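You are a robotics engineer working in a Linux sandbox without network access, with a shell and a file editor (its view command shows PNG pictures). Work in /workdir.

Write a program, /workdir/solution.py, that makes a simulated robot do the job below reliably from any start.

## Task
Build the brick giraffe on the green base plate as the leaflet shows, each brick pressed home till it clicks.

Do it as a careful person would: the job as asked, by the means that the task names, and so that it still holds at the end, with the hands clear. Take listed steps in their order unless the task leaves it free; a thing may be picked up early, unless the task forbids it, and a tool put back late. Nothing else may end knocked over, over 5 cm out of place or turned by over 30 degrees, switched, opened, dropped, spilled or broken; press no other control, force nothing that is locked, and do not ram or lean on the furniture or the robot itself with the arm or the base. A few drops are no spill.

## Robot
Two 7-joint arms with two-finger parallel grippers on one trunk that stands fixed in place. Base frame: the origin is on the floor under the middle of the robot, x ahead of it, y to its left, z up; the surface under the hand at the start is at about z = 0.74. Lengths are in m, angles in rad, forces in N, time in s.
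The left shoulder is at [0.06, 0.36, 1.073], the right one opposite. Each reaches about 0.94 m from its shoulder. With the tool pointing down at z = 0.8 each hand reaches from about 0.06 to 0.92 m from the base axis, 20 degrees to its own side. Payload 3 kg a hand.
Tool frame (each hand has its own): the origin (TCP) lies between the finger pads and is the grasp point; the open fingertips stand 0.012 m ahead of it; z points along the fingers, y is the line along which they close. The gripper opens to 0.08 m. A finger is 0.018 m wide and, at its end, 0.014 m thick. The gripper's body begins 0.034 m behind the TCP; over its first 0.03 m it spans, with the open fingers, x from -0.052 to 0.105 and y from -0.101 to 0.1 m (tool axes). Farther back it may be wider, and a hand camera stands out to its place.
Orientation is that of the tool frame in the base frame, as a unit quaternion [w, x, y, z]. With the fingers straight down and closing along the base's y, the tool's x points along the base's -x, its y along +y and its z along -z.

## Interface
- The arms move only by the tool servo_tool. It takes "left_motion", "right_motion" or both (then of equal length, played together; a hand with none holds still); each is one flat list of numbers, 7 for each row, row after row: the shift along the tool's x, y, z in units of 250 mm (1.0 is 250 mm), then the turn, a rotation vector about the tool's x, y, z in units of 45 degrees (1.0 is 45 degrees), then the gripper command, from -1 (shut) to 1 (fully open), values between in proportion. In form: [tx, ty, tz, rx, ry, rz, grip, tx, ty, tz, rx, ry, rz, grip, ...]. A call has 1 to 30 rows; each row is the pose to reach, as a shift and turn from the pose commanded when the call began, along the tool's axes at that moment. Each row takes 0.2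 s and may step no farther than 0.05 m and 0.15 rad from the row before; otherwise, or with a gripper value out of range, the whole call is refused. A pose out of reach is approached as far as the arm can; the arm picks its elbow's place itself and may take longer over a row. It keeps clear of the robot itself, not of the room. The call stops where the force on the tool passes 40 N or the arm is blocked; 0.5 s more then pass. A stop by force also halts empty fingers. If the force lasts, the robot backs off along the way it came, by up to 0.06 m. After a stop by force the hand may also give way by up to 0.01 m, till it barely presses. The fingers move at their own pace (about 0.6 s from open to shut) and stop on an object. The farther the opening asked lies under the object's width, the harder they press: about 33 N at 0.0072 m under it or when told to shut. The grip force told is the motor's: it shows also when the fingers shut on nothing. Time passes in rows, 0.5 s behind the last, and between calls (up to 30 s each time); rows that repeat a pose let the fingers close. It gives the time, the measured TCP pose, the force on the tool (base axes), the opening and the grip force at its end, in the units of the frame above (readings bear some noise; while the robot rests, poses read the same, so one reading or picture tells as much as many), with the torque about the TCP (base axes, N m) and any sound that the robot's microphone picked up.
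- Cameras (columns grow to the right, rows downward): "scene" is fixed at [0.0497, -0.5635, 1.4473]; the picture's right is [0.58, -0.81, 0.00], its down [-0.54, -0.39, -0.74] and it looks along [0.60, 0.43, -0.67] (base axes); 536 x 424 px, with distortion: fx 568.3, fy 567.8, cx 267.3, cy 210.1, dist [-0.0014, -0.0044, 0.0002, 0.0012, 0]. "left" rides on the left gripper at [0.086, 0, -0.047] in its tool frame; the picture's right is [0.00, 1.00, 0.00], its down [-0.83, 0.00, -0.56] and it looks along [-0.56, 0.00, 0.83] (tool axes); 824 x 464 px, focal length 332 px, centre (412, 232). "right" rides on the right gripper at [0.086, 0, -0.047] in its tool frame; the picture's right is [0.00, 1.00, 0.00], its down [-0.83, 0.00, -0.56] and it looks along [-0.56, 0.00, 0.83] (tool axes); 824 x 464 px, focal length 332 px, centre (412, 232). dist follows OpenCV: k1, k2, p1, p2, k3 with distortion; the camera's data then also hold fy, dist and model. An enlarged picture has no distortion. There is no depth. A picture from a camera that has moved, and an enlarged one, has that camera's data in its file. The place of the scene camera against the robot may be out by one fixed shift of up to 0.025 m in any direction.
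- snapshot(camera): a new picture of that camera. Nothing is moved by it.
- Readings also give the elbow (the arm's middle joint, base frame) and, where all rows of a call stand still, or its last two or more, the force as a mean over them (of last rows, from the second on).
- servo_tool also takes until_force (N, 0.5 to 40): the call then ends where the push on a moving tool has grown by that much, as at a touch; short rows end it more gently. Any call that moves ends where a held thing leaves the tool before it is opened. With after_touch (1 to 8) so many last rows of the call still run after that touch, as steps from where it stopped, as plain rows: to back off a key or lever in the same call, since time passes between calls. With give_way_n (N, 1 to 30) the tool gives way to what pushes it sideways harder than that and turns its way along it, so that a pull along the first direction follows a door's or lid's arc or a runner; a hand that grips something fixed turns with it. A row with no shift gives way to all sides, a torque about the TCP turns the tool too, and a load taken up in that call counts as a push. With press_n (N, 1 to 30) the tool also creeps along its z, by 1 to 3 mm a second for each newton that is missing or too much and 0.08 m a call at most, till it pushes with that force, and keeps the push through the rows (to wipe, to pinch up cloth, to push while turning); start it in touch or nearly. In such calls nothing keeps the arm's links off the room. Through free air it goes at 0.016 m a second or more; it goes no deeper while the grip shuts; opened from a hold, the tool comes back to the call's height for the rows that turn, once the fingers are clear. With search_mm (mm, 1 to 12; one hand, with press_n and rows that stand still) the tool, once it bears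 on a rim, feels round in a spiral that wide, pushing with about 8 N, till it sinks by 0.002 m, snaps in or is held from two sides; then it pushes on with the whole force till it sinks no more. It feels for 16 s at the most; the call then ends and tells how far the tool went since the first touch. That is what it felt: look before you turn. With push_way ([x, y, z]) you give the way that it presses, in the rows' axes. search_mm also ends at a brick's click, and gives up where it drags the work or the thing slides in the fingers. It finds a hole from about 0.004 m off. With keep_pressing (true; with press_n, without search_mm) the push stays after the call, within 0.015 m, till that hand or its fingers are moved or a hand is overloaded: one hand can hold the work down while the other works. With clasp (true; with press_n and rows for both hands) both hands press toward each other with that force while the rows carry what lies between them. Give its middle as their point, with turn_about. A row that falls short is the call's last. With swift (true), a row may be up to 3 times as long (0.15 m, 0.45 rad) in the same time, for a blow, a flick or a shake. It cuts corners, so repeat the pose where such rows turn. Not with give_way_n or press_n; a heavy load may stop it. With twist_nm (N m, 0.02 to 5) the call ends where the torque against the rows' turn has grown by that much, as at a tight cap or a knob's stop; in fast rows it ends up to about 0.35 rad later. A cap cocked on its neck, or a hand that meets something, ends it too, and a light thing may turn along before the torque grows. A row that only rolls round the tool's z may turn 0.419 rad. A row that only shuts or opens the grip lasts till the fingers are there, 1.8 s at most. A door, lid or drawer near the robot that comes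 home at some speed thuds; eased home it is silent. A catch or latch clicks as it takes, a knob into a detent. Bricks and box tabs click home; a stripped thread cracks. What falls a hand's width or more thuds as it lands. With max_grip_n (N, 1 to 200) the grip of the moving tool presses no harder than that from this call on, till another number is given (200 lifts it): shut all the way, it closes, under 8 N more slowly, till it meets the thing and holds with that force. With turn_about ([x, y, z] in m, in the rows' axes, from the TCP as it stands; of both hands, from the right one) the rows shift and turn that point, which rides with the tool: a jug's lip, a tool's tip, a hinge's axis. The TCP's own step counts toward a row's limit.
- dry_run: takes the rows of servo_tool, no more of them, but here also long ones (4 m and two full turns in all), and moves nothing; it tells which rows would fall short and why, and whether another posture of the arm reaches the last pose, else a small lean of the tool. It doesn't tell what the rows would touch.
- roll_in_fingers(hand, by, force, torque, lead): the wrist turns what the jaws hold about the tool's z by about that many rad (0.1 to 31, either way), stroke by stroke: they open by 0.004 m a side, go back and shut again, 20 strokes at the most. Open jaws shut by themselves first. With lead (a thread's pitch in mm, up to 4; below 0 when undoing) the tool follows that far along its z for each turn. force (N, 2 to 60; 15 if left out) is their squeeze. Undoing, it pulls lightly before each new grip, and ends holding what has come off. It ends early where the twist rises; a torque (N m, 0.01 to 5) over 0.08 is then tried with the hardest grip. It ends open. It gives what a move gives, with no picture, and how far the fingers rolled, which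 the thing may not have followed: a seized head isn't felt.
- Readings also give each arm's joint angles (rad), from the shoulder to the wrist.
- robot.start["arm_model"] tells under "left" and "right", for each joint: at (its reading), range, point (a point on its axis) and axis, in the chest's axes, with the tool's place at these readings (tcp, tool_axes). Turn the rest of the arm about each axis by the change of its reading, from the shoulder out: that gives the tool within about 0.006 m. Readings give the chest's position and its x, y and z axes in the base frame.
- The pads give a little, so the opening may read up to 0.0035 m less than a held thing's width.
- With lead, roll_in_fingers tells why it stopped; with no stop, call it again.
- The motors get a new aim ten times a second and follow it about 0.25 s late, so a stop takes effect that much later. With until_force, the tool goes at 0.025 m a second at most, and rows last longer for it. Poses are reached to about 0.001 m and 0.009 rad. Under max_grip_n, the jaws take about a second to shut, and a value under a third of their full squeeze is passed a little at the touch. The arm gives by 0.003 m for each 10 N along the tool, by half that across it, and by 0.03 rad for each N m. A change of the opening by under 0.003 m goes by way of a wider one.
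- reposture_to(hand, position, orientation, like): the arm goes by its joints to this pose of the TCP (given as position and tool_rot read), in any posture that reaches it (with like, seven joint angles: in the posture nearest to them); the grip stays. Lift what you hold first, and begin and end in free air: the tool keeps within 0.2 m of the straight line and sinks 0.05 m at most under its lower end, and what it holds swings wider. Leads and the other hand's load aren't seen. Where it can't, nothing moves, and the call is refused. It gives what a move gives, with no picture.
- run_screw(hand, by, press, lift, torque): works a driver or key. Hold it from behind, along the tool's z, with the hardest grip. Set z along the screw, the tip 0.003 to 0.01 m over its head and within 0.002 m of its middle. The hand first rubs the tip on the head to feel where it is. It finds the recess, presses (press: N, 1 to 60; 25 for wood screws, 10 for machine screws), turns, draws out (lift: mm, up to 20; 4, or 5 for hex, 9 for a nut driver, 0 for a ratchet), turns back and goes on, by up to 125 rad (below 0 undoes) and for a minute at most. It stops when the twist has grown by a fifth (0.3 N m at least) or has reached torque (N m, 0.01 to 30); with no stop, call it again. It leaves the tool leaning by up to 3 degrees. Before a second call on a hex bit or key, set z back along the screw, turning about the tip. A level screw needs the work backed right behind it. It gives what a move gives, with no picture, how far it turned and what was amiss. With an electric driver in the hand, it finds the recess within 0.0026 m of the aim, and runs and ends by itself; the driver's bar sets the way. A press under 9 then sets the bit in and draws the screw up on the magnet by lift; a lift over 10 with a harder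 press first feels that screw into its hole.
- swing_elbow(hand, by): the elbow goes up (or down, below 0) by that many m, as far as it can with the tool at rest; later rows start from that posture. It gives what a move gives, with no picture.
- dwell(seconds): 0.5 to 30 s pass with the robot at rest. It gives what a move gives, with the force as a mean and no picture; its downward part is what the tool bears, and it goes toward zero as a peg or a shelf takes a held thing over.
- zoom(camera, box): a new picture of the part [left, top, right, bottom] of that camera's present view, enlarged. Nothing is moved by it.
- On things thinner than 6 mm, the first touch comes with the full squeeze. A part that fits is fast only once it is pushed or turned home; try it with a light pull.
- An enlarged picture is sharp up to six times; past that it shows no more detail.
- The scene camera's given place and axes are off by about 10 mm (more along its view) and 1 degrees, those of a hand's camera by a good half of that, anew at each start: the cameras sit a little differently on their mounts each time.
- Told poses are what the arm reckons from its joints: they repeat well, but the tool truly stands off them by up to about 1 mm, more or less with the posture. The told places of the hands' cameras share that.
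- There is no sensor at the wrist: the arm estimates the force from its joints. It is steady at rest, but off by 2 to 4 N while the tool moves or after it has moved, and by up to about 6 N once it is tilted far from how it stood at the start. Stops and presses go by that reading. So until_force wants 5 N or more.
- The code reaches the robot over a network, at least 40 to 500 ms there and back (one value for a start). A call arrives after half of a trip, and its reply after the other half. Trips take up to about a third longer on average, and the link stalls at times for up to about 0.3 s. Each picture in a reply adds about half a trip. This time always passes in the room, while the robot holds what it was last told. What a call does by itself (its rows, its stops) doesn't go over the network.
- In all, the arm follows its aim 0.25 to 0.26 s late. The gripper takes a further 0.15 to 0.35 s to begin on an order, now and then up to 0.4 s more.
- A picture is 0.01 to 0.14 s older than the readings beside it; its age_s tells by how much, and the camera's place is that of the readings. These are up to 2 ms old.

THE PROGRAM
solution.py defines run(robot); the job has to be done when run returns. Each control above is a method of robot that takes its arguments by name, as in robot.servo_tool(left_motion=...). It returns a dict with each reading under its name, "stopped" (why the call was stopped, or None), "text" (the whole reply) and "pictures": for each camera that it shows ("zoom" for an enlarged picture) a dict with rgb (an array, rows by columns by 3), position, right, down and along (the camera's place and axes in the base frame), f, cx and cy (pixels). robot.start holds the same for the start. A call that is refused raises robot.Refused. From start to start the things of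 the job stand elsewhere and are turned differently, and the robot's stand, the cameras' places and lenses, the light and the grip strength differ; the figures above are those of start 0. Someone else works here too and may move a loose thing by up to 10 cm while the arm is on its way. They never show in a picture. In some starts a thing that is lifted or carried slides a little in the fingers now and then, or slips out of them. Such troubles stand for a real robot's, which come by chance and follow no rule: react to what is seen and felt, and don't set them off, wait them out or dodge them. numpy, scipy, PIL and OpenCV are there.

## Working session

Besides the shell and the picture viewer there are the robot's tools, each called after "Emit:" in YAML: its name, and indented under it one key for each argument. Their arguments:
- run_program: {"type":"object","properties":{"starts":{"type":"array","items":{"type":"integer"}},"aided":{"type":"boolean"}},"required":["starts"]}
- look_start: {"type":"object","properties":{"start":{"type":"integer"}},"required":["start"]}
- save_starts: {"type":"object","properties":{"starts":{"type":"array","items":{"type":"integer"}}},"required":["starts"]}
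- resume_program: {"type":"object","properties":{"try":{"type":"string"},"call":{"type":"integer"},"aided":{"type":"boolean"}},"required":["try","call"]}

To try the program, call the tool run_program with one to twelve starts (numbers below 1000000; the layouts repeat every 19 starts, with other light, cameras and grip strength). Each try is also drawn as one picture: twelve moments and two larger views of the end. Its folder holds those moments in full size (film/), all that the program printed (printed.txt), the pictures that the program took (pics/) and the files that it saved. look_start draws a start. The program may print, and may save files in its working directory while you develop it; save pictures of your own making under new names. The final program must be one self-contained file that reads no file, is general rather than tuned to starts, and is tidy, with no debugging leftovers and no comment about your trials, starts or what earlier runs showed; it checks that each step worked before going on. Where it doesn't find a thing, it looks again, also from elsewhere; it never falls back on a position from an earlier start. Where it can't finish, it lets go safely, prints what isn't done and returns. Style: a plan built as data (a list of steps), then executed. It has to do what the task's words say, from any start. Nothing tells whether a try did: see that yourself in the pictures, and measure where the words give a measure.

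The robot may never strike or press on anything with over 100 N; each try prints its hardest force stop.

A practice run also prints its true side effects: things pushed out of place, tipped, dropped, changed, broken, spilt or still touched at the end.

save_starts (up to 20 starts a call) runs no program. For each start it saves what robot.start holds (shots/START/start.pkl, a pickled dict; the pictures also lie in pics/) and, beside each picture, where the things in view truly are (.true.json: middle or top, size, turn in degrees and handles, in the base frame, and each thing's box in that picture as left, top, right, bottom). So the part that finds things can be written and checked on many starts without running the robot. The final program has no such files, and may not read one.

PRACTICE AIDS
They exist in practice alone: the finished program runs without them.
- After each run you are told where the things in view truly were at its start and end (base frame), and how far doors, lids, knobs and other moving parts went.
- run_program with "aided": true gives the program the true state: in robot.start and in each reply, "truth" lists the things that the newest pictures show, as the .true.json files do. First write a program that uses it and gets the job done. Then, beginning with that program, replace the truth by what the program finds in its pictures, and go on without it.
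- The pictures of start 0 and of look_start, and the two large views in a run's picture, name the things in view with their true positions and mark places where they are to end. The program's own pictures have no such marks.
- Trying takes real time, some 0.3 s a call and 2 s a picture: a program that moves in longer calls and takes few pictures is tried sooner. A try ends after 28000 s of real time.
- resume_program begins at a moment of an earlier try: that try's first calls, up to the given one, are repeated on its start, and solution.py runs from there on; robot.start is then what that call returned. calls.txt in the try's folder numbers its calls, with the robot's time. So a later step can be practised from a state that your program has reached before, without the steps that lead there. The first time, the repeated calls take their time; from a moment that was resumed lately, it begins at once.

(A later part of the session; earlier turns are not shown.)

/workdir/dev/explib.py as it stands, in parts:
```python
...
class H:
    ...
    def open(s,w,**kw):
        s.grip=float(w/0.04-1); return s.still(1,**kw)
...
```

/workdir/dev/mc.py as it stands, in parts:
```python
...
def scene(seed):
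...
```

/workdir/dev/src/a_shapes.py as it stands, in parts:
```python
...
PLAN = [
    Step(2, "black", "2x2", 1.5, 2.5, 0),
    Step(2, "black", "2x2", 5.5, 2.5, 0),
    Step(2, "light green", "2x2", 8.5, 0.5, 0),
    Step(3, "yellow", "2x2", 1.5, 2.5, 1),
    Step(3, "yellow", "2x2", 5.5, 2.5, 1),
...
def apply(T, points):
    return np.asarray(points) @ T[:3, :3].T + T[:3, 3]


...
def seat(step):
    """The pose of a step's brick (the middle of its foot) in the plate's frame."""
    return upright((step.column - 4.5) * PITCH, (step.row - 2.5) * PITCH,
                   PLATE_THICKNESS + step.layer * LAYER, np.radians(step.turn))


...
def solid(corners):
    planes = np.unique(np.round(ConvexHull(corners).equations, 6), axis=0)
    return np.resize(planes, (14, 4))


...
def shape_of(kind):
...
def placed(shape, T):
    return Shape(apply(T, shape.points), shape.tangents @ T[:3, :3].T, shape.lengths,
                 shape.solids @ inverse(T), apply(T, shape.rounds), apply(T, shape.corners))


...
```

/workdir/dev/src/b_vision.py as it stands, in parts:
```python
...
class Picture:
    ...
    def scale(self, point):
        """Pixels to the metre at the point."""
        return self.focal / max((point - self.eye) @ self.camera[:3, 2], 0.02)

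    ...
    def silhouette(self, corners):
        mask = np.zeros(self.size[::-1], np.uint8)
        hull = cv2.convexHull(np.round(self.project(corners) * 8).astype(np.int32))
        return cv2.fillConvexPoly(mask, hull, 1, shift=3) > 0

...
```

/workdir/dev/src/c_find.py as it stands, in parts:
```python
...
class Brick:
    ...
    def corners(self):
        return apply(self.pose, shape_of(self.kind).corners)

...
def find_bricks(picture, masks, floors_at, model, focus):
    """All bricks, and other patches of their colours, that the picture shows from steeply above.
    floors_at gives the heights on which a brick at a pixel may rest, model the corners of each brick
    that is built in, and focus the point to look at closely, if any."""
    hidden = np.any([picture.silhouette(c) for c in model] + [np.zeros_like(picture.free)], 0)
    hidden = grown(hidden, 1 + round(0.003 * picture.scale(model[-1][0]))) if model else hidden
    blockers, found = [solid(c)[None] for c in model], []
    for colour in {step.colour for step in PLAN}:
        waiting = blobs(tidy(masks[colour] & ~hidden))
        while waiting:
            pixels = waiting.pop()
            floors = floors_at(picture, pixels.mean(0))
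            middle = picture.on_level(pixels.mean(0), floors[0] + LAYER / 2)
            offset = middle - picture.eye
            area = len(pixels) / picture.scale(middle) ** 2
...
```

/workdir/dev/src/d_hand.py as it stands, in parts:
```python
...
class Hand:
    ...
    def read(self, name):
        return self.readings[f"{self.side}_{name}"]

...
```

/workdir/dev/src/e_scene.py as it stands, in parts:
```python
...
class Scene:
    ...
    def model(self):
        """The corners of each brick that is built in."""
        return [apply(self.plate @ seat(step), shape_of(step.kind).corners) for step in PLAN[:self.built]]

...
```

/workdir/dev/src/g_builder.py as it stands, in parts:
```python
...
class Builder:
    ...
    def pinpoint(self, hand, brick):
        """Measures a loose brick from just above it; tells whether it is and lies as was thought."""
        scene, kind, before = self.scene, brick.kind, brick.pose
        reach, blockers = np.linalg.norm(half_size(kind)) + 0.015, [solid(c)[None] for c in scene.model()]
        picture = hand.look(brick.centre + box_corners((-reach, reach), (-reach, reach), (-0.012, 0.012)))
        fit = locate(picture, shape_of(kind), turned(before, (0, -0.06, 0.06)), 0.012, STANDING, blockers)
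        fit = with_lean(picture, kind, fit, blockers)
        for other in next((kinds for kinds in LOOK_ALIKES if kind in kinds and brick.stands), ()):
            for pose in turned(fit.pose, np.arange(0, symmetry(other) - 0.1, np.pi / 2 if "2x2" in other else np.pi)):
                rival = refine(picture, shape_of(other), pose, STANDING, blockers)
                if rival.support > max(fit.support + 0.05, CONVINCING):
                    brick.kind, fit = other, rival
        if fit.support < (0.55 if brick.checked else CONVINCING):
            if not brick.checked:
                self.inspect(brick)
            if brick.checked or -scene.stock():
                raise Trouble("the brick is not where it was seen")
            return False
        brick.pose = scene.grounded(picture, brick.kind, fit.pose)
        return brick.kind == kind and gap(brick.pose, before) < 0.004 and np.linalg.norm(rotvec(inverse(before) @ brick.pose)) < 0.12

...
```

Emit:
run_program:
  starts: [1,2,6,10,13,14]

```text
start 1: the program ran to its end; ended at 1382 s after 487 calls; force stops 0; side effects: none; picture: runs/012_start1/film.png
truly, at the start (base frame, m): green base plate middle [0.504, -0.147, 0.754], turned 176.0 degrees; black two-by-two brick middle [0.706, -0.339, 0.761], turned 84.0 degrees; black two-by-two brick middle [0.5, -0.459, 0.761], turned -165.0 degrees; light green two-by-two brick middle [0.642, -0.102, 0.761], turned -139.0 degrees; yellow two-by-two brick middle [0.69, -0.174, 0.761], turned 87.0 degrees; yellow two-by-two brick middle [0.576, -0.425, 0.761], turned 155.0 degrees; yellow two-by-two brick middle [0.766, 0.153, 0.752], turned -44.0 degrees; yellow two-by-two brick middle [0.522, -0.301, 0.761], turned 82.0 degrees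; yellow two-by-six brick middle [0.551, 0.065, 0.761], turned -120.0 degrees; yellow two-by-two sloped brick middle [0.541, 0.249, 0.761], turned -167.0 degrees; brown two-by-two brick middle [0.502, 0.378, 0.752], turned -95.0 degrees; yellow two-by-two brick middle [0.613, 0.175, 0.761], turned -16.0 degrees; yellow two-by-two sloped brick middle [0.471, 0.002, 0.761], turned 131.0 degrees; brown two-by-two brick middle [0.491, -0.41, 0.761], turned -91.0 degrees; yellow two-by-two brick middle [0.438, 0.368, 0.752], turned -120.0 degrees; brown two-by-two brick middle [0.7, 0.346, 0.752], turned -31.0 degrees
truly, at the end (base frame, m): green base plate middle [0.504, -0.146, 0.754], turned 175.0 degrees; black two-by-two brick middle [0.52, -0.148, 0.767], turned 85.0 degrees; black two-by-two brick middle [0.456, -0.142, 0.767], turned -95.0 degrees; light green two-by-two brick middle [0.565, -0.184, 0.767], turned -95.0 degrees; yellow two-by-two brick middle [0.69, -0.174, 0.761], turned 87.0 degrees; yellow two-by-two brick middle [0.576, -0.425, 0.761], turned 155.0 degrees; yellow two-by-two brick middle [0.766, 0.153, 0.752], turned -44.0 degrees; yellow two-by-two brick middle [0.482, -0.313, 0.761], turned 162.0 degrees; yellow two-by-six brick middle [0.551, 0.065, 0.761], turned -120.0 degrees; yellow two-by-two sloped brick middle [0.541, 0.249, 0.761], turned -167.0 degrees; brown two-by-two brick middle [0.502, 0.378, 0.752], turned -95.0 degrees; yellow two-by-two brick middle [0.613, 0.175, 0.761], turned -16.0 degrees; yellow two-by-two sloped brick middle [0.471, 0.002, 0.761], turned 131.0 degrees; brown two-by-two brick middle [0.491, -0.41, 0.761], turned -91.0 degrees; yellow two-by-two brick middle [0.438, 0.368, 0.752], turned -120.0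 degrees; brown two-by-two brick middle [0.7, 0.346, 0.752], turned -31.0 degrees
  trouble: the brick is not where it was seen
  trouble: the brick is not where it was seen
  trouble: the brick is not where it was seen
  trouble: the brick is not where it was seen
  trouble: the brick is not where it was seen
  trouble: the brick is not where it was seen
  trouble: the brick is not where it was seen
  trouble: the brick is not where it was seen
  trouble: the brick is not where it was seen
  trouble: the brick is not where it was seen
not done: leaflet step 3, yellow 2x2
not done: leaflet step 4, yellow 2x2
not done: leaflet step 4, yellow 2x2
not done: leaflet step 5, yellow 2x6
not done: leaflet step 6, yellow 2x2
not done: leaflet step 6, brown 2x2
not done: leaflet step 6, yellow 2x2 slope
not done: leaflet step 7, brown 2x2
not done: leaflet step 7, yellow 2x2 slope
not done: leaflet step 8, yellow 2x2
not done: leaflet step 8, brown 2x2
not done: leaflet step 9, yellow 2x2
not done: leaflet step 9, yellow 2x3
not done: leaflet step 10, yellow 2x3 slope
not done: leaflet step 11, black horn
not done: leaflet step 11, black horn
4 of 20 bricks are built in
real 2161 sim 1382.0

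start 2: the program ran to its end; ended at 2323 s after 677 calls; force stops 1, the hardest at 40 N; side effects: none; picture: runs/012_start2/film.png
truly, at the start (base frame, m): green base plate middle [0.607, -0.148, 0.754], turned 91.0 degrees; black two-by-two brick middle [0.557, -0.271, 0.761], turned 128.0 degrees; black two-by-two brick middle [0.729, -0.476, 0.761], turned 48.0 degrees; light green two-by-two brick middle [0.572, -0.338, 0.761], turned -163.0 degrees; yellow two-by-two brick middle [0.495, -0.44, 0.761], turned -33.0 degrees; yellow two-by-two brick middle [0.593, -0.487, 0.761], turned -175.0 degrees; yellow two-by-two brick middle [0.553, 0.155, 0.761], turned -155.0 degrees; yellow two-by-two brick middle [0.72, -0.258, 0.761], turned -70.0 degrees; yellow two-by-six brick middle [0.505, 0.308, 0.752], turned 52.0 degrees; yellow two-by-two sloped brick middle [0.648, 0.159, 0.761], turned -13.0 degrees; brown two-by-two brick middle [0.493, -0.244, 0.761], turned -56.0 degrees; yellow two-by-two brick middle [0.493, -0.075, 0.761], turned -40.0 degrees; yellow two-by-two sloped brick middle [0.722, -0.032, 0.761], turned -42.0 degrees; brown two-by-two brick middle [0.722, -0.331, 0.761], turned 133.0 degrees; yellow two-by-two brick middle [0.723, 0.226, 0.761], turned -77.0 degrees; brown two-by-two brick middle [0.643, 0.013, 0.761], turned -61.0 degrees
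truly, at the end (base frame, m): green base plate middle [0.611, -0.151, 0.754], turned 90.0 degrees; black two-by-two brick middle [0.612, -0.199, 0.767], turned 90.0 degrees; black two-by-two brick middle [0.611, -0.135, 0.767], turned 90.0 degrees; light green two-by-two brick middle [0.643, -0.086, 0.767], turned 0.0 degrees; yellow two-by-two brick middle [0.611, -0.135, 0.786], turned 0.0 degrees; yellow two-by-two brick middle [0.612, -0.199, 0.805], turned -90.0 degrees; yellow two-by-two brick middle [0.612, -0.135, 0.844], turned -90.0 degrees; yellow two-by-two brick middle [0.612, -0.199, 0.786], turned -90.0 degrees; yellow two-by-six brick middle [0.612, -0.167, 0.825], turned 90.0 degrees; yellow two-by-two sloped brick middle [0.534, 0.083, 0.761], turned -81.0 degrees; brown two-by-two brick middle [0.612, -0.167, 0.844], turned -90.0 degrees; yellow two-by-two brick middle [0.518, 0.142, 0.761], turned -166.0 degrees; yellow two-by-two sloped brick middle [0.612, -0.199, 0.844], turned -90.0 degrees; brown two-by-two brick middle [0.612, -0.135, 0.863], turned -180.0 degrees; yellow two-by-two brick middle [0.612, -0.135, 0.806], turned -90.0 degrees; brown two-by-two brick middle [0.621, 0.112, 0.761], turned -74.0 degrees
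  trouble: the right hand did not get where it was sent
  trouble: no brick comes to hand
  trouble: the brick is not where it was seen
  trouble: the fingers met something on the way down
  trouble: the brick is not where it was seen
  trouble: the brick is not where it was seen
  trouble: the brick is not where it was seen
  trouble: the fingers met something on the way down
  trouble: the brick is not where it was seen
  trouble: the brick is not where it was seen
  trouble: the brick is not where it was seen
not done: leaflet step 7, yellow 2x2 slope
not done: leaflet step 8, yellow 2x2
not done: leaflet step 8, brown 2x2
not done: leaflet step 9, yellow 2x2
not done: leaflet step 9, yellow 2x3
not done: leaflet step 10, yellow 2x3 slope
not done: leaflet step 11, black horn
not done: leaflet step 11, black horn
12 of 20 bricks are built in
real 4009 sim 2322.4

start 6: the program ran to its end; ended at 1485 s after 618 calls; force stops 0; side effects: none; picture: runs/012_start6/film.png
truly, at the start (base frame, m): green base plate middle [0.485, -0.111, 0.754], turned 5.0 degrees; black two-by-two brick middle [0.638, -0.201, 0.761], turned 149.0 degrees; black two-by-two brick middle [0.406, -0.395, 0.761], turned -46.0 degrees; light green two-by-two brick middle [0.627, -0.143, 0.761], turned 168.0 degrees; yellow two-by-two brick middle [0.555, -0.399, 0.761], turned -50.0 degrees; yellow two-by-two brick middle [0.615, -0.064, 0.761], turned 131.0 degrees; yellow two-by-two brick middle [0.429, 0.308, 0.761], turned 98.0 degrees; yellow two-by-two brick middle [0.52, -0.335, 0.761], turned -84.0 degrees; yellow two-by-six brick middle [0.641, 0.049, 0.761], turned -72.0 degrees; yellow two-by-two sloped brick middle [0.458, 0.423, 0.752], turned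 10.0 degrees; brown two-by-two brick middle [0.467, 0.107, 0.761], turned 3.0 degrees; yellow two-by-two brick middle [0.476, 0.203, 0.761], turned -47.0 degrees; yellow two-by-two sloped brick middle [0.643, 0.312, 0.761], turned 31.0 degrees; brown two-by-two brick middle [0.456, -0.347, 0.761], turned 63.0 degrees; yellow two-by-two brick middle [0.627, 0.251, 0.761], turned 160.0 degrees; brown two-by-two brick middle [0.653, 0.184, 0.761], turned 4.0 degrees
truly, at the end (base frame, m): green base plate middle [0.49, -0.114, 0.754], turned 3.0 degrees; black two-by-two brick middle [0.443, -0.117, 0.767], turned -177.0 degrees; black two-by-two brick middle [0.506, -0.113, 0.767], turned -87.0 degrees; light green two-by-two brick middle [0.556, -0.142, 0.767], turned -87.0 degrees; yellow two-by-two brick middle [0.507, -0.118, 0.921], turned -87.0 degrees; yellow two-by-two brick middle [0.443, -0.117, 0.787], turned 93.0 degrees; yellow two-by-two brick middle [0.507, -0.117, 0.883], turned 93.0 degrees; yellow two-by-two brick middle [0.507, -0.115, 0.844], turned -87.0 degrees; yellow two-by-six brick middle [0.475, -0.116, 0.825], turned -177.0 degrees; yellow two-by-two sloped brick middle [0.443, -0.119, 0.844], turned -177.0 degrees; brown two-by-two brick middle [0.507, -0.116, 0.863], turned 3.0 degrees; yellow two-by-two brick middle [0.506, -0.114, 0.787], turned -87.0 degrees; yellow two-by-two sloped brick middle [0.475, -0.117, 0.863], turned -177.0 degrees; brown two-by-two brick middle [0.475, -0.117, 0.844], turned 93.0 degrees; yellow two-by-two brick middle [0.506, -0.114, 0.806], turned -177.0 degrees; brown two-by-two brick middle [0.507, -0.117, 0.902], turned 3.0 degrees
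  trouble: the brick in the hand is not to be made out
  trouble: the brick does not go onto its studs
  trouble: the brick does not go onto its studs
  trouble: the brick does not go onto its studs
  trouble: the brick does not go onto its studs
  trouble: the model is not where it was
  trouble: the brick does not go onto its studs
  trouble: the brick does not go onto its studs
not done: leaflet step 11, black horn
not done: leaflet step 11, black horn
18 of 20 bricks are built in
real 3049 sim 1484.4

start 10: the program ran to its end; ended at 1475 s after 514 calls; force stops 1, the hardest at 40 N; side effects: none; picture: runs/012_start10/film.png
truly, at the start (base frame, m): green base plate middle [0.417, -0.102, 0.754], turned 68.0 degrees; black two-by-two brick middle [0.528, -0.071, 0.761], turned -27.0 degrees; black two-by-two brick middle [0.578, -0.302, 0.761], turned 31.0 degrees; light green two-by-two brick middle [0.349, -0.407, 0.761], turned 96.0 degrees; yellow two-by-two brick middle [0.556, -0.459, 0.761], turned 179.0 degrees; yellow two-by-two brick middle [0.49, -0.305, 0.761], turned 6.0 degrees; yellow two-by-two brick middle [0.357, 0.03, 0.761], turned 120.0 degrees; yellow two-by-two brick middle [0.542, -0.229, 0.761], turned -93.0 degrees; yellow two-by-six brick middle [0.352, 0.244, 0.761], turned -69.0 degrees; yellow two-by-two sloped brick middle [0.446, 0.079, 0.761], turned 170.0 degrees; brown two-by-two brick middle [0.653, 0.277, 0.752], turned 84.0 degrees; yellow two-by-two brick middle [0.522, 0.246, 0.761], turned 50.0 degrees; yellow two-by-two sloped brick middle [0.367, 0.095, 0.761], turned 51.0 degrees; brown two-by-two brick middle [0.41, -0.418, 0.761], turned -69.0 degrees; yellow two-by-two brick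 middle [0.581, 0.093, 0.761], turned 164.0 degrees; brown two-by-two brick middle [0.478, 0.025, 0.761], turned -71.0 degrees
truly, at the end (base frame, m): green base plate middle [0.421, -0.102, 0.754], turned 67.0 degrees; black two-by-two brick middle [0.403, -0.146, 0.767], turned -23.0 degrees; black two-by-two brick middle [0.428, -0.087, 0.767], turned 67.0 degrees; light green two-by-two brick middle [0.476, -0.056, 0.767], turned -113.0 degrees; yellow two-by-two brick middle [0.428, -0.087, 0.806], turned 157.0 degrees; yellow two-by-two brick middle [0.403, -0.146, 0.806], turned -23.0 degrees; yellow two-by-two brick middle [0.428, -0.087, 0.786], turned 157.0 degrees; yellow two-by-two brick middle [0.403, -0.146, 0.786], turned -113.0 degrees; yellow two-by-six brick middle [0.416, -0.117, 0.825], turned -113.0 degrees; yellow two-by-two sloped brick middle [0.403, -0.147, 0.844], turned -113.0 degrees; brown two-by-two brick middle [0.539, -0.129, 0.761], turned 65.0 degrees; yellow two-by-two brick middle [0.428, -0.088, 0.882], turned 67.0 degrees; yellow two-by-two sloped brick middle [0.416, -0.117, 0.863], turned -113.0 degrees; brown two-by-two brick middle [0.428, -0.088, 0.863], turned -23.0 degrees; yellow two-by-two brick middle [0.428, -0.088, 0.844], turned 157.0 degrees; brown two-by-two brick middle [0.416, -0.117, 0.844], turned -113.0 degrees
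  trouble: the brick is not where it was seen
  trouble: the brick is not where it was seen
  trouble: the brick is not where it was seen
  trouble: the brick is not where it was seen
  trouble: the brick is not where it was seen
  trouble: the brick is not where it was seen
  trouble: the brick is not where it was seen
  trouble: the brick is not where it was seen
not done: leaflet step 8, brown 2x2
not done: leaflet step 9, yellow 2x2
not done: leaflet step 9, yellow 2x3
not done: leaflet step 10, yellow 2x3 slope
not done: leaflet step 11, black horn
not done: leaflet step 11, black horn
14 of 20 bricks are built in
real 2613 sim 1474.6

start 13: the program ran to its end; ended at 1468 s after 440 calls; force stops 0; side effects: none; picture: runs/012_start13/film.png
truly, at the start (base frame, m): green base plate middle [0.575, -0.077, 0.754], turned -162.0 degrees; black two-by-two brick middle [0.522, -0.359, 0.761], turned 2.0 degrees; black two-by-two brick middle [0.616, -0.208, 0.761], turned -121.0 degrees; light green two-by-two brick middle [0.458, -0.272, 0.761], turned 162.0 degrees; yellow two-by-two brick middle [0.56, -0.246, 0.761], turned -23.0 degrees; yellow two-by-two brick middle [0.447, -0.028, 0.761], turned -176.0 degrees; yellow two-by-two brick middle [0.392, 0.192, 0.761], turned 156.0 degrees; yellow two-by-two brick middle [0.389, -0.089, 0.761], turned 168.0 degrees; yellow two-by-six brick middle [0.594, 0.296, 0.761], turned -86.0 degrees; yellow two-by-two sloped brick middle [0.354, 0.375, 0.752], turned 47.0 degrees; brown two-by-two brick middle [0.449, 0.267, 0.761], turned -23.0 degrees; yellow two-by-two brick middle [0.494, 0.1, 0.761], turned -6.0 degrees; yellow two-by-two sloped brick middle [0.77, 0.246, 0.752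], turned 60.0 degrees; brown two-by-two brick middle [0.341, -0.384, 0.752], turned 48.0 degrees; yellow two-by-two brick middle [0.549, 0.15, 0.761], turned -164.0 degrees; brown two-by-two brick middle [0.612, 0.146, 0.761], turned -20.0 degrees
truly, at the end (base frame, m): green base plate middle [0.582, -0.079, 0.754], turned -163.0 degrees; black two-by-two brick middle [0.567, -0.083, 0.767], turned 17.0 degrees; black two-by-two brick middle [0.628, -0.065, 0.767], turned -163.0 degrees; light green two-by-two brick middle [0.512, -0.066, 0.767], turned -163.0 degrees; yellow two-by-two brick middle [0.567, -0.083, 0.786], turned -163.0 degrees; yellow two-by-two brick middle [0.628, -0.065, 0.786], turned -163.0 degrees; yellow two-by-two brick middle [0.568, -0.084, 0.882], turned 107.0 degrees; yellow two-by-two brick middle [0.567, -0.083, 0.805], turned -163.0 degrees; yellow two-by-six brick middle [0.598, -0.074, 0.825], turned -163.0 degrees; yellow two-by-two sloped brick middle [0.598, -0.075, 0.863], turned 17.0 degrees; brown two-by-two brick middle [0.568, -0.084, 0.863], turned 17.0 degrees; yellow two-by-two brick middle [0.629, -0.065, 0.805], turned 17.0 degrees; yellow two-by-two sloped brick middle [0.629, -0.065, 0.844], turned 17.0 degrees; brown two-by-two brick middle [0.568, -0.084, 0.902], turned 17.0 degrees; yellow two-by-two brick middle [0.567, -0.084, 0.844], turned -163.0 degrees; brown two-by-two brick middle [0.598, -0.074, 0.844], turned 17.0 degrees
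  trouble: no black horn can be taken
  trouble: no black horn can be taken
  trouble: no black horn can be taken
  trouble: no black horn can be taken
  trouble: no black horn can be taken
  trouble: no black horn can be taken
  trouble: no black horn can be taken
  trouble: no black horn can be taken
not done: leaflet step 11, black horn
19 of 20 bricks are built in
real 2616 sim 1468.1

start 14: the program ran to its end; ended at 1750 s after 624 calls; force stops 0; side effects: none; picture: runs/012_start14/film.png
truly, at the start (base frame, m): green base plate middle [0.527, -0.071, 0.754], turned -92.0 degrees; black two-by-two brick middle [0.74, -0.12, 0.761], turned 70.0 degrees; black two-by-two brick middle [0.657, -0.422, 0.761], turned -89.0 degrees; light green two-by-two brick middle [0.706, -0.413, 0.761], turned -70.0 degrees; yellow two-by-two brick middle [0.694, -0.261, 0.761], turned -134.0 degrees; yellow two-by-two brick middle [0.604, -0.275, 0.761], turned -161.0 degrees; yellow two-by-two brick middle [0.688, 0.029, 0.761], turned 92.0 degrees; yellow two-by-two brick middle [0.6, -0.41, 0.761], turned -174.0 degrees; yellow two-by-six brick middle [0.52, 0.388, 0.752], turned -164.0 degrees; yellow two-by-two sloped brick middle [0.517, 0.172, 0.761], turned -155.0 degrees; brown two-by-two brick middle [0.75, 0.434, 0.752], turned 50.0 degrees; yellow two-by-two brick middle [0.735, 0.248, 0.761], turned 33.0 degrees; yellow two-by-two sloped brick middle [0.618, 0.438, 0.752], turned 113.0 degrees; brown two-by-two brick middle [0.643, -0.331, 0.761], turned -62.0 degrees; yellow two-by-two brick middle [0.691, 0.108, 0.761], turned 127.0 degrees; brown two-by-two brick middle [0.611, 0.124, 0.761], turned -138.0 degrees
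truly, at the end (base frame, m): green base plate middle [0.53, -0.07, 0.754], turned -94.0 degrees; black two-by-two brick middle [0.533, -0.022, 0.767], turned 86.0 degrees; black two-by-two brick middle [0.529, -0.086, 0.767], turned -94.0 degrees; light green two-by-two brick middle [0.494, -0.132, 0.767], turned -94.0 degrees; yellow two-by-two brick middle [0.533, -0.022, 0.806], turned -94.0 degrees; yellow two-by-two brick middle [0.574, -0.201, 0.761], turned -170.0 degrees; yellow two-by-two brick middle [0.533, -0.022, 0.786], turned 86.0 degrees; yellow two-by-two brick middle [0.53, -0.086, 0.805], turned 176.0 degrees; yellow two-by-six brick middle [0.532, -0.054, 0.825], turned 86.0 degrees; yellow two-by-two sloped brick middle [0.645, -0.066, 0.761], turned -177.0 degrees; yellow two-by-two brick middle [0.736, 0.248, 0.761], turned 33.0 degrees; yellow two-by-two sloped brick middle [0.534, -0.022, 0.844], turned 86.0 degrees; brown two-by-two brick middle [0.53, -0.086, 0.863], turned 176.0 degrees; yellow two-by-two brick middle [0.529, -0.086, 0.786], turned 86.0 degrees; brown two-by-two brick middle [0.532, -0.054, 0.844], turned 176.0 degrees; yellow two-by-two brick middle [0.53, -0.086, 0.844], turned -94.0 degrees
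  trouble: the brick slipped out of the fingers
  trouble: the brick slipped out of the fingers
  trouble: the brick slipped out of the fingers
  trouble: the brick is not where it was seen
  trouble: the brick is not where it was seen
  trouble: no yellow 2x2 slope is to be seen
  trouble: no yellow 2x2 slope is to be seen
  trouble: no yellow 2x2 slope is to be seen
  trouble: no yellow 2x2 slope is to be seen
  trouble: no yellow 2x2 slope is to be seen
  trouble: no yellow 2x2 slope is to be seen
  trouble: no yellow 2x2 slope is to be seen
not done: leaflet step 7, yellow 2x2 slope
not done: leaflet step 8, yellow 2x2
not done: leaflet step 8, brown 2x2
not done: leaflet step 9, yellow 2x2
not done: leaflet step 9, yellow 2x3
not done: leaflet step 10, yellow 2x3 slope
not done: leaflet step 11, black horn
not done: leaflet step 11, black horn
12 of 20 bricks are built in
real 3219 sim 1749.5
```

```bash
cd /workdir; cat > dev/hl.sh <<'E'
#!/bin/bash
# hl.sh run t0 t1 [width]: high-level trace
awk -v a=$2 -v b=$3 '$1>=a && $1<=b' /workdir/runs/$1/trace.txt | grep -v -e " play " -e " look " -e "sight $" -e "lower $" -e "press $" -e "press_home" -e "survey $" -e "recover" -e " sight " -e "locate measure" | sed 's/  */ /g; s/tilt/t/g; s/np.float64//g' | cut -c1-${4:-170}
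E
chmod +x dev/hl.sh; grep -h "AFTER DROPS" runs/012_start*/trace.txt | cut -c1-420 | sed 's/  */ /g'; dev/hl.sh 012_start1 130 420 | grep -v "locate pinpoint" | head -60
```

```text
 222.1 AFTER DROPS ['black None [489. 669. 750.] up 1.00 m0.000', 'black 2x2 [ 505. -145. 777.] up -0.01 m0.077', 'black horn [472. 135. 756.] up -0.00 m0.058']
 197.0 AFTER DROPS ['black None [349. 670. 751.] up 1.00 m0.000', 'black None [404. 676. 751.] up 1.00 m0.000', 'black 2x2 [418. -98. 771.] up 1.00 m0.154', 'black horn [383. 159. 757.] up -0.00 m0.036']
 330.8 AFTER DROPS ['black None [288. 85. 751.] up 1.00 m0.000', 'black None [447. 723. 751.] up 1.00 m0.000', 'black horn [514. 208. 758.] up -0.12 m0.056', 'yellow 2x2 [538. -67. 776.] up -0.00 m0.135']
 214.3 AFTER DROPS ['black None [501. 718. 751.] up 1.00 m0.000', 'black None [553. 726. 751.] up 1.00 m0.000', 'brown 2x2 [511. -75. 767.] up -0.36 m0.120', 'black horn [522. 250. 757.] up -0.09 m0.057']
 619.6 AFTER DROPS ['black None [541. 623. 750.] up 1.00 m0.000', 'black horn [632. 90. 756.] up -0.00 m0.052', 'yellow 2x2 [ 602. -149. 770.] up 1.00 m0.257', 'black None [613. 637. 750.] up 1.00 m0.000', 'black horn [575. 98. 759.] up 0.30 m0.077']
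 201.5 AFTER DROPS ['light green 2x2 [ 471. -114. 771.] up 1.00 m0.214', 'black None [402. 717. 751.] up 1.00 m0.000', 'black None [463. 728. 751.] up 1.00 m0.000', 'black horn [441. 169. 757.] up 0.00 m0.050']
 140.1 DROPPED black horn [466.9 130.1 864. ] h-89.6 t51.6
 140.1 pick right yellow 2x3 slope [ 647.9 -439. 748.5] h-170.6 t0.0 up 1.00 grip [-11.8 0. 18.5] h180.0 t0.0 open 0.046 cost 0.00
 158.2 DROPPED yellow 2x3 slope [ 583.6 -333.6 864. ] h63.0 t57.3
 158.2 pick right yellow 2x2 [ 521.5 -299.5 748.5] h82.5 t0.0 up 1.00 grip [ 0. 0. 18.5] h-0.0 t0.0 open 0.045 cost 0.00
 174.5 DROPPED yellow 2x2 [ 481.5 -333.6 864. ] h63.7 t51.6
 192.6 inspect black None [ 510. -125. 770.] up 1.00 m0.000
 213.1 -> inspect ['black 2x2 [ 505. -145. 777.] up -0.01 m0.077']
 213.1 inspect black None [473. 135. 759.] up 1.00 m0.000
 222.1 -> inspect ['black horn [472. 135. 756.] up -0.00 m0.058']
 222.1 -> survey plate [ 503.3 -146.2 748.5] h-4.2 t0.0 stock {('black', None): 1}
 222.1 AFTER DROPS ['black None [489. 669. 750.] up 1.00 m0.000', 'black 2x2 [ 505. -145. 777.] up -0.01 m0.077', 'black horn [472. 135. 756.] up -0.00 m0.058']
 222.1 carry_out ======== 0 black 2x2
 222.1 pick right black 2x2 [ 505.6 -133.8 777.6] h87.4 t89.7 up -0.01 grip [ 0. 15.8 15.9] h90.0 t81.7 open 0.045 cost 0.11
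 232.2 PRINT trouble: the brick is not where it was seen
 248.5 inspect black None [ 511. -125. 770.] up 1.00 m0.000
 268.7 -> inspect ['black 2x2 [ 503. -144. 775.] up -0.00 m0.069']
 268.7 inspect black None [473. 135. 759.] up 1.00 m0.000
 277.3 -> inspect ['black horn [472. 136. 756.] up -0.00 m0.056']
 277.3 -> survey plate [ 503.3 -146.2 748.5] h-4.2 t0.0 stock {('black', None): 1}
 277.3 carry_out ======== 0 black 2x2
 277.3 pick right black 2x2 [ 503.9 -133.3 775.1] h159.7 t90.0 up -0.00 grip [-0. 7.8 15.9] h90.0 t81.4 open 0.046 cost 0.11
 287.6 PRINT trouble: the brick is not where it was seen
 303.9 inspect black None [ 510. -126. 770.] up 1.00 m0.000
 323.8 -> inspect ['black 2x2 [ 506. -142. 777.] up 0.01 m0.054']
 323.8 inspect black None [473. 134. 759.] up 1.00 m0.000
 333.0 -> inspect ['black horn [472. 135. 756.] up -0.00 m0.054']
 333.0 -> survey plate [ 503.3 -146.2 748.5] h-4.2 t0.0 stock {('black', None): 1}
 333.0 carry_out ======== 0 black 2x2
 333.0 pick left black 2x2 [ 504.8 -153.2 777.3] h89.1 t89.5 up 0.01 grip [ 0. 15.8 11.1] h90.0 t80.9 open 0.046 cost 0.06
 340.3 pick left black 2x2 [ 502.8 -153.7 775.1] h-153.0 t89.7 up 0.00 grip [-0. 15.8 11. ] h90.0 t81.1 open 0.046 cost 0.06
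 347.1 lay_down [615.9 13.2 756.8] h-62.2 t31.6
 358.1 inspect black 2x2 [611. 11. 766.] up 0.85 m0.000
 360.1 -> inspect ['black 2x2 [618. 15. 759.] up 1.00 m0.203']
 360.1 pick left black horn [482.7 134.2 756.3] h87.3 t90.0 up -0.00 grip [ 0. 9.7 15.9] h90.0 t64.2 open 0.030 cost 0.63
 370.3 lay_down [461.6 85. 750.9] h95.5 t17.8
 384.9 inspect black horn [465. 85. 761.] up 0.95 m0.000
 391.7 -> inspect ['black horn [462. 85. 759.] up 1.00 m0.110']
 391.7 pick left black 2x2 [618.4 15.4 748.5] h27.8 t0.0 up 1.00 grip [ 0. 0. 18.5] h-90.0 t0.0 open 0.046 cost 0.31
 411.5 -> lower rel [ 0.4 -0.3 2.9] r[ 0.2 0.4 -0. ]
 413.9 -> press True rel [ 0.6 -0.5 -0.4] r[0.1 0.2 0.1]
 416.3 carry_out ======== 1 black 2x2
 416.3 pick right black 2x2 [ 705.7 -338.9 748.5] h84.3 t0.0 up 1.00 grip [ 0. 0. 18.5] h-0.0 t0.0 open 0.045 cost 0.47
```

```bash
cd /workdir; dev/hl.sh 012_start1 480 680 | grep -v "inspect black None \[.* 6[0-9][0-9]\." | tail -22; echo; grep -n "PRINT" runs/012_start10/trace.txt | head -3;  dev/hl.sh 012_start10 780 960 | tail -16
```

```text
 480.5 -> lower rel [-0.2 0.7 2.9] r[ 0.3 -0.3 0. ]
 482.9 -> press True rel [0. 0.8 0.1] r[ 0.1 -0.2 0. ]
 485.4 carry_out ======== 4 yellow 2x2
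 485.4 pick right yellow 2x2 [ 691.1 -173.9 748.5] h-2.7 t0.0 up 1.00 grip [ 0. 0. 18.5] h-0.0 t0.0 open 0.045 cost 0.24
 489.5 locate pinpoint sup 0.00 seen 0.00 [0. 0. 0.] r[0. 0. 0.]
 489.5 inspect yellow 2x2 [ 691. -174. 759.] up 1.00 m0.254
 492.0 -> inspect ['yellow 2x3 [ 684. -182. 772.] up -0.00 m0.090']
 492.0 PRINT trouble: the brick is not where it was seen
 509.1 inspect yellow None [ 689. -174. 760.] up 1.00 m0.000
 533.1 -> inspect ['yellow 2x3 [ 684. -181. 773.] up -0.00 m0.085']
 533.1 inspect yellow 2x3 [ 650. -256. 760.] up 1.00 m0.374
 537.1 -> inspect ['yellow 2x3 [ 650. -256. 760.] up 1.00 m0.362']
 608.0 -> survey plate [ 503.5 -146.9 748.8] h-4.8 t0.0 stock {('yellow', '2x2'): -1, ('black', None): 6, ('yellow', '2x3'): 1, ('brown', None): 1}
 608.0 carry_out ======== 4 yellow 2x2
 608.0 pick right yellow 2x3 [ 684. -170.4 772.5] h-92.4 t90.0 up -0.00 grip [-23.8 -0. 10.9] h180.0 t90.0 open 0.045 cost -0.00
 613.9 locate pinpoint sup 0.21 seen 0.15 [ 2.7 2.9 -10.3] r[-5.1 0. -0. ]
 613.9 PRINT trouble: the brick is not where it was seen
 630.2 inspect yellow None [ 689. -174. 760.] up 1.00 m0.000
 653.0 -> inspect ['yellow 2x3 [ 684. -181. 773.] up -0.00 m0.084']
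 653.0 inspect yellow 2x3 [ 650. -256. 760.] up 1.00 m0.373
 656.8 -> inspect ['yellow 2x3 [ 651. -256. 760.] up 1.00 m0.357']

506:  660.4 PRINT   trouble: the brick is not where it was seen
549:  769.1 PRINT   trouble: the brick is not where it was seen
604:  901.7 PRINT   trouble: the brick is not where it was seen
 788.2 inspect yellow None [ 599. -155. 760.] up 1.00 m0.000
 824.0 -> inspect ['yellow None [ 600. -151. 760.] up 1.00 m0.000']
 866.1 -> survey plate [ 422.1 -101.4 749.5] h66.9 t0.0 stock {('black', None): 2}
 866.1 carry_out ======== 14 brown 2x2
 866.1 pick left brown 2x2 [652.9 277.7 740.5] h83.5 t0.0 up 1.00 grip [ 9. 0. 18.5] h-0.0 t0.0 open 0.045 cost 0.18
 873.9 locate pinpoint sup 0.77 seen 0.39 [ 0.5 -0.1 0.2] r[-0. 0. 0.3]
 878.8 lay_down [ 540.7 -125.9 749.5] h-25.3 t0.0
 888.5 pick right yellow 2x3 [ 601.2 -153.3 749.5] h93.6 t0.0 up 1.00 grip [ 0. 0. 18.5] h90.0 t0.0 open 0.062 cost 0.00
 897.2 locate pinpoint sup 0.00 seen 0.00 [0. 0. 0.] r[0. 0. 0.]
 897.2 inspect yellow 2x3 [ 601. -153. 760.] up 1.00 m0.184
 901.7 -> inspect ['yellow None [ 599. -151. 760.] up 1.00 m0.000']
 901.7 PRINT trouble: the brick is not where it was seen
 923.2 inspect yellow None [ 599. -155. 760.] up 1.00 m0.000
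 958.9 -> inspect ['yellow None [ 600. -152. 760.] up 1.00 m0.000']
```

```bash
cd /workdir; python3 - <<'E'
p='dev/src/e_scene.py';s=open(p).read()
s=s.replace('''        """The corners of each brick that is built in."""
        return [apply(self.plate @ seat(step), shape_of(step.kind).corners) for step in PLAN[:self.built]]''','''        """The shape of each brick that is built in."""
        return [placed(shape_of(step.kind), self.plate @ seat(step)) for step in PLAN[:self.built]]''')
open(p,'w').write(s)
p='dev/src/c_find.py';s=open(p).read()
s=s.replace("model the corners of each brick","model the shape of each brick")
s=s.replace("picture.silhouette(c) for c in model]","picture.silhouette(shape.corners) for shape in model]").replace("picture.scale(model[-1][0])","picture.scale(model[-1].corners[0])")
s=s.replace("[solid(c)[None] for c in model], []","[shape.solids[:1] for shape in model], []")
open(p,'w').write(s)
p='dev/src/g_builder.py';s=open(p).read()
s=s.replace("[solid(c)[None] for c in scene.model()]","[shape.solids[:1] for shape in scene.model()]")
open(p,'w').write(s)
E
grep -n "solid(" dev/src/*.py | cut -c1-140; grep -B3 -e "-> inspect \['black 2x2 \[ 50" runs/012_start1/trace.txt | grep look;  grep -A3 "pick right black 2x2 \[ 50" runs/012_start1/trace.txt | grep -e look -e locate; dev/hl.sh 012_start13 940 1080 | tail -7;  grep -A6 "======== 18" runs/012_start6/trace.txt | head -1; dev/hl.sh 012_start6 0 2000 | grep -A22 "======== 18" | head -24
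```

```text
dev/src/a_shapes.py:134:def solid(corners):
dev/src/a_shapes.py:203:    return Shape(*(np.concatenate(part) for part in zip(*edges)), np.array([solid(c) for c in bodies]),
dev/src/b_vision.py:16:        self.blockers = np.array([solid(c) for c in self.fingers])
dev/src/e_scene.py:105:            if unblocked(brick.centre[None], picture.eye, solid(self.leaflet)[None])[0]:
  213.1     look 22 right f=332
  268.7     look 29 right f=332
  323.8     look 36 right f=332
  232.2     look 24 right f=861
  287.6     look 31 right f=858
 1006.9 pick left black horn [465.8 394.6 740. ] h-0.0 t0.0 up 1.00 grip [ 0. 0. 18.5] h90.0 t0.0 open 0.030 cost 0.73
 1021.1 locate pinpoint sup 0.80 seen 0.17 [0.8 0.8 0.1] r[ 0. -0. 3.4]
 1035.9 -> lower rel [-0.2 0.3 0.2] r[-0.3 0.2 -0. ]
 1038.4 -> press True rel [-0.2 0.4 0.1] r[-0.1 0.2 -0. ]
 1041.1 carry_out ======== 19 black horn
 1041.1 PRINT trouble: no black horn can be taken
 1068.9 inspect black None [513. 209. 760.] up 1.00 m0.000
  680.2 carry_out ======== 18 black horn
 680.2 carry_out ======== 18 black horn
 680.2 pick left black horn [411.5 63.7 748.8] h0.0 t0.0 up 1.00 grip [ 0. 0. 18.5] h180.0 t0.0 open 0.030 cost 0.21
 684.9 locate pinpoint sup 0.64 seen 0.17 [-1.2 -0.9 5.2] r[ 0. -0. 3.4]
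 684.9 pick left black horn [405.4 62.7 748.8] h3.4 t0.0 up 1.00 grip [ 0. 0. 18.5] h180.0 t0.0 open 0.030 cost 0.21
 687.3 locate pinpoint sup 0.67 seen 0.18 [ 5. -0. 5.2] r[-0. -0. 3.4]
 695.2 PRINT trouble: the brick in the hand is not to be made out
 695.2 lay_down [444.5 167.1 748.8] h93.5 t0.0
 719.7 -> survey plate [ 492.3 -113.6 750.2] h3.3 t0.0 stock {('black', None): 2}
 719.7 carry_out ======== 18 black horn
 719.7 pick left black horn [444.1 171.4 750.2] h0.0 t0.0 up 1.00 grip [ 0. 0. 18.5] h-90.0 t0.0 open 0.030 cost 0.56
 755.7 locate pinpoint sup 0.70 seen 0.17 [1. 0. 3.6] r[ 0. 0. -3.4]
 768.4 -> lower rel [ 0.3 -0.3 10.7] r[ 0.2 -0. -0.2]
 768.4 -> press False rel [ 0.3 -0.3 10.7] r[ 0.2 -0. -0.2]
 775.5 -> lower rel [ 0.2 -0.8 9.2] r[-0.1 -0.2 -0.1]
 775.5 -> press False rel [ 0.2 -0.8 9.2] r[-0.1 -0.2 -0.1]
 782.4 -> lower rel [ 0.7 -0.2 9.8] r[-0.1 0.1 0. ]
 782.4 -> press False rel [ 0.7 -0.2 9.8] r[-0.1 0.1 0. ]
 789.7 -> lower rel [-1.3 0.1 9.5] r[ 0. 0.4 -0.2]
 789.7 -> press False rel [-1.3 0.1 9.5] r[ 0. 0.4 -0.2]
 796.9 -> lower rel [-0.2 0.2 9.5] r[ 0.3 0.1 -0.1]
 796.9 -> press False rel [-0.2 0.2 9.5] r[ 0.3 0.1 -0.1]
 804.1 -> lower rel [-0.5 -1.1 9.5] r[ 0.3 -0.1 -0.2]
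 804.1 -> press False rel [-0.5 -1.1 9.5] r[ 0.3 -0.1 -0.2]
 805.6 PRINT trouble: the brick does not go onto its studs
```

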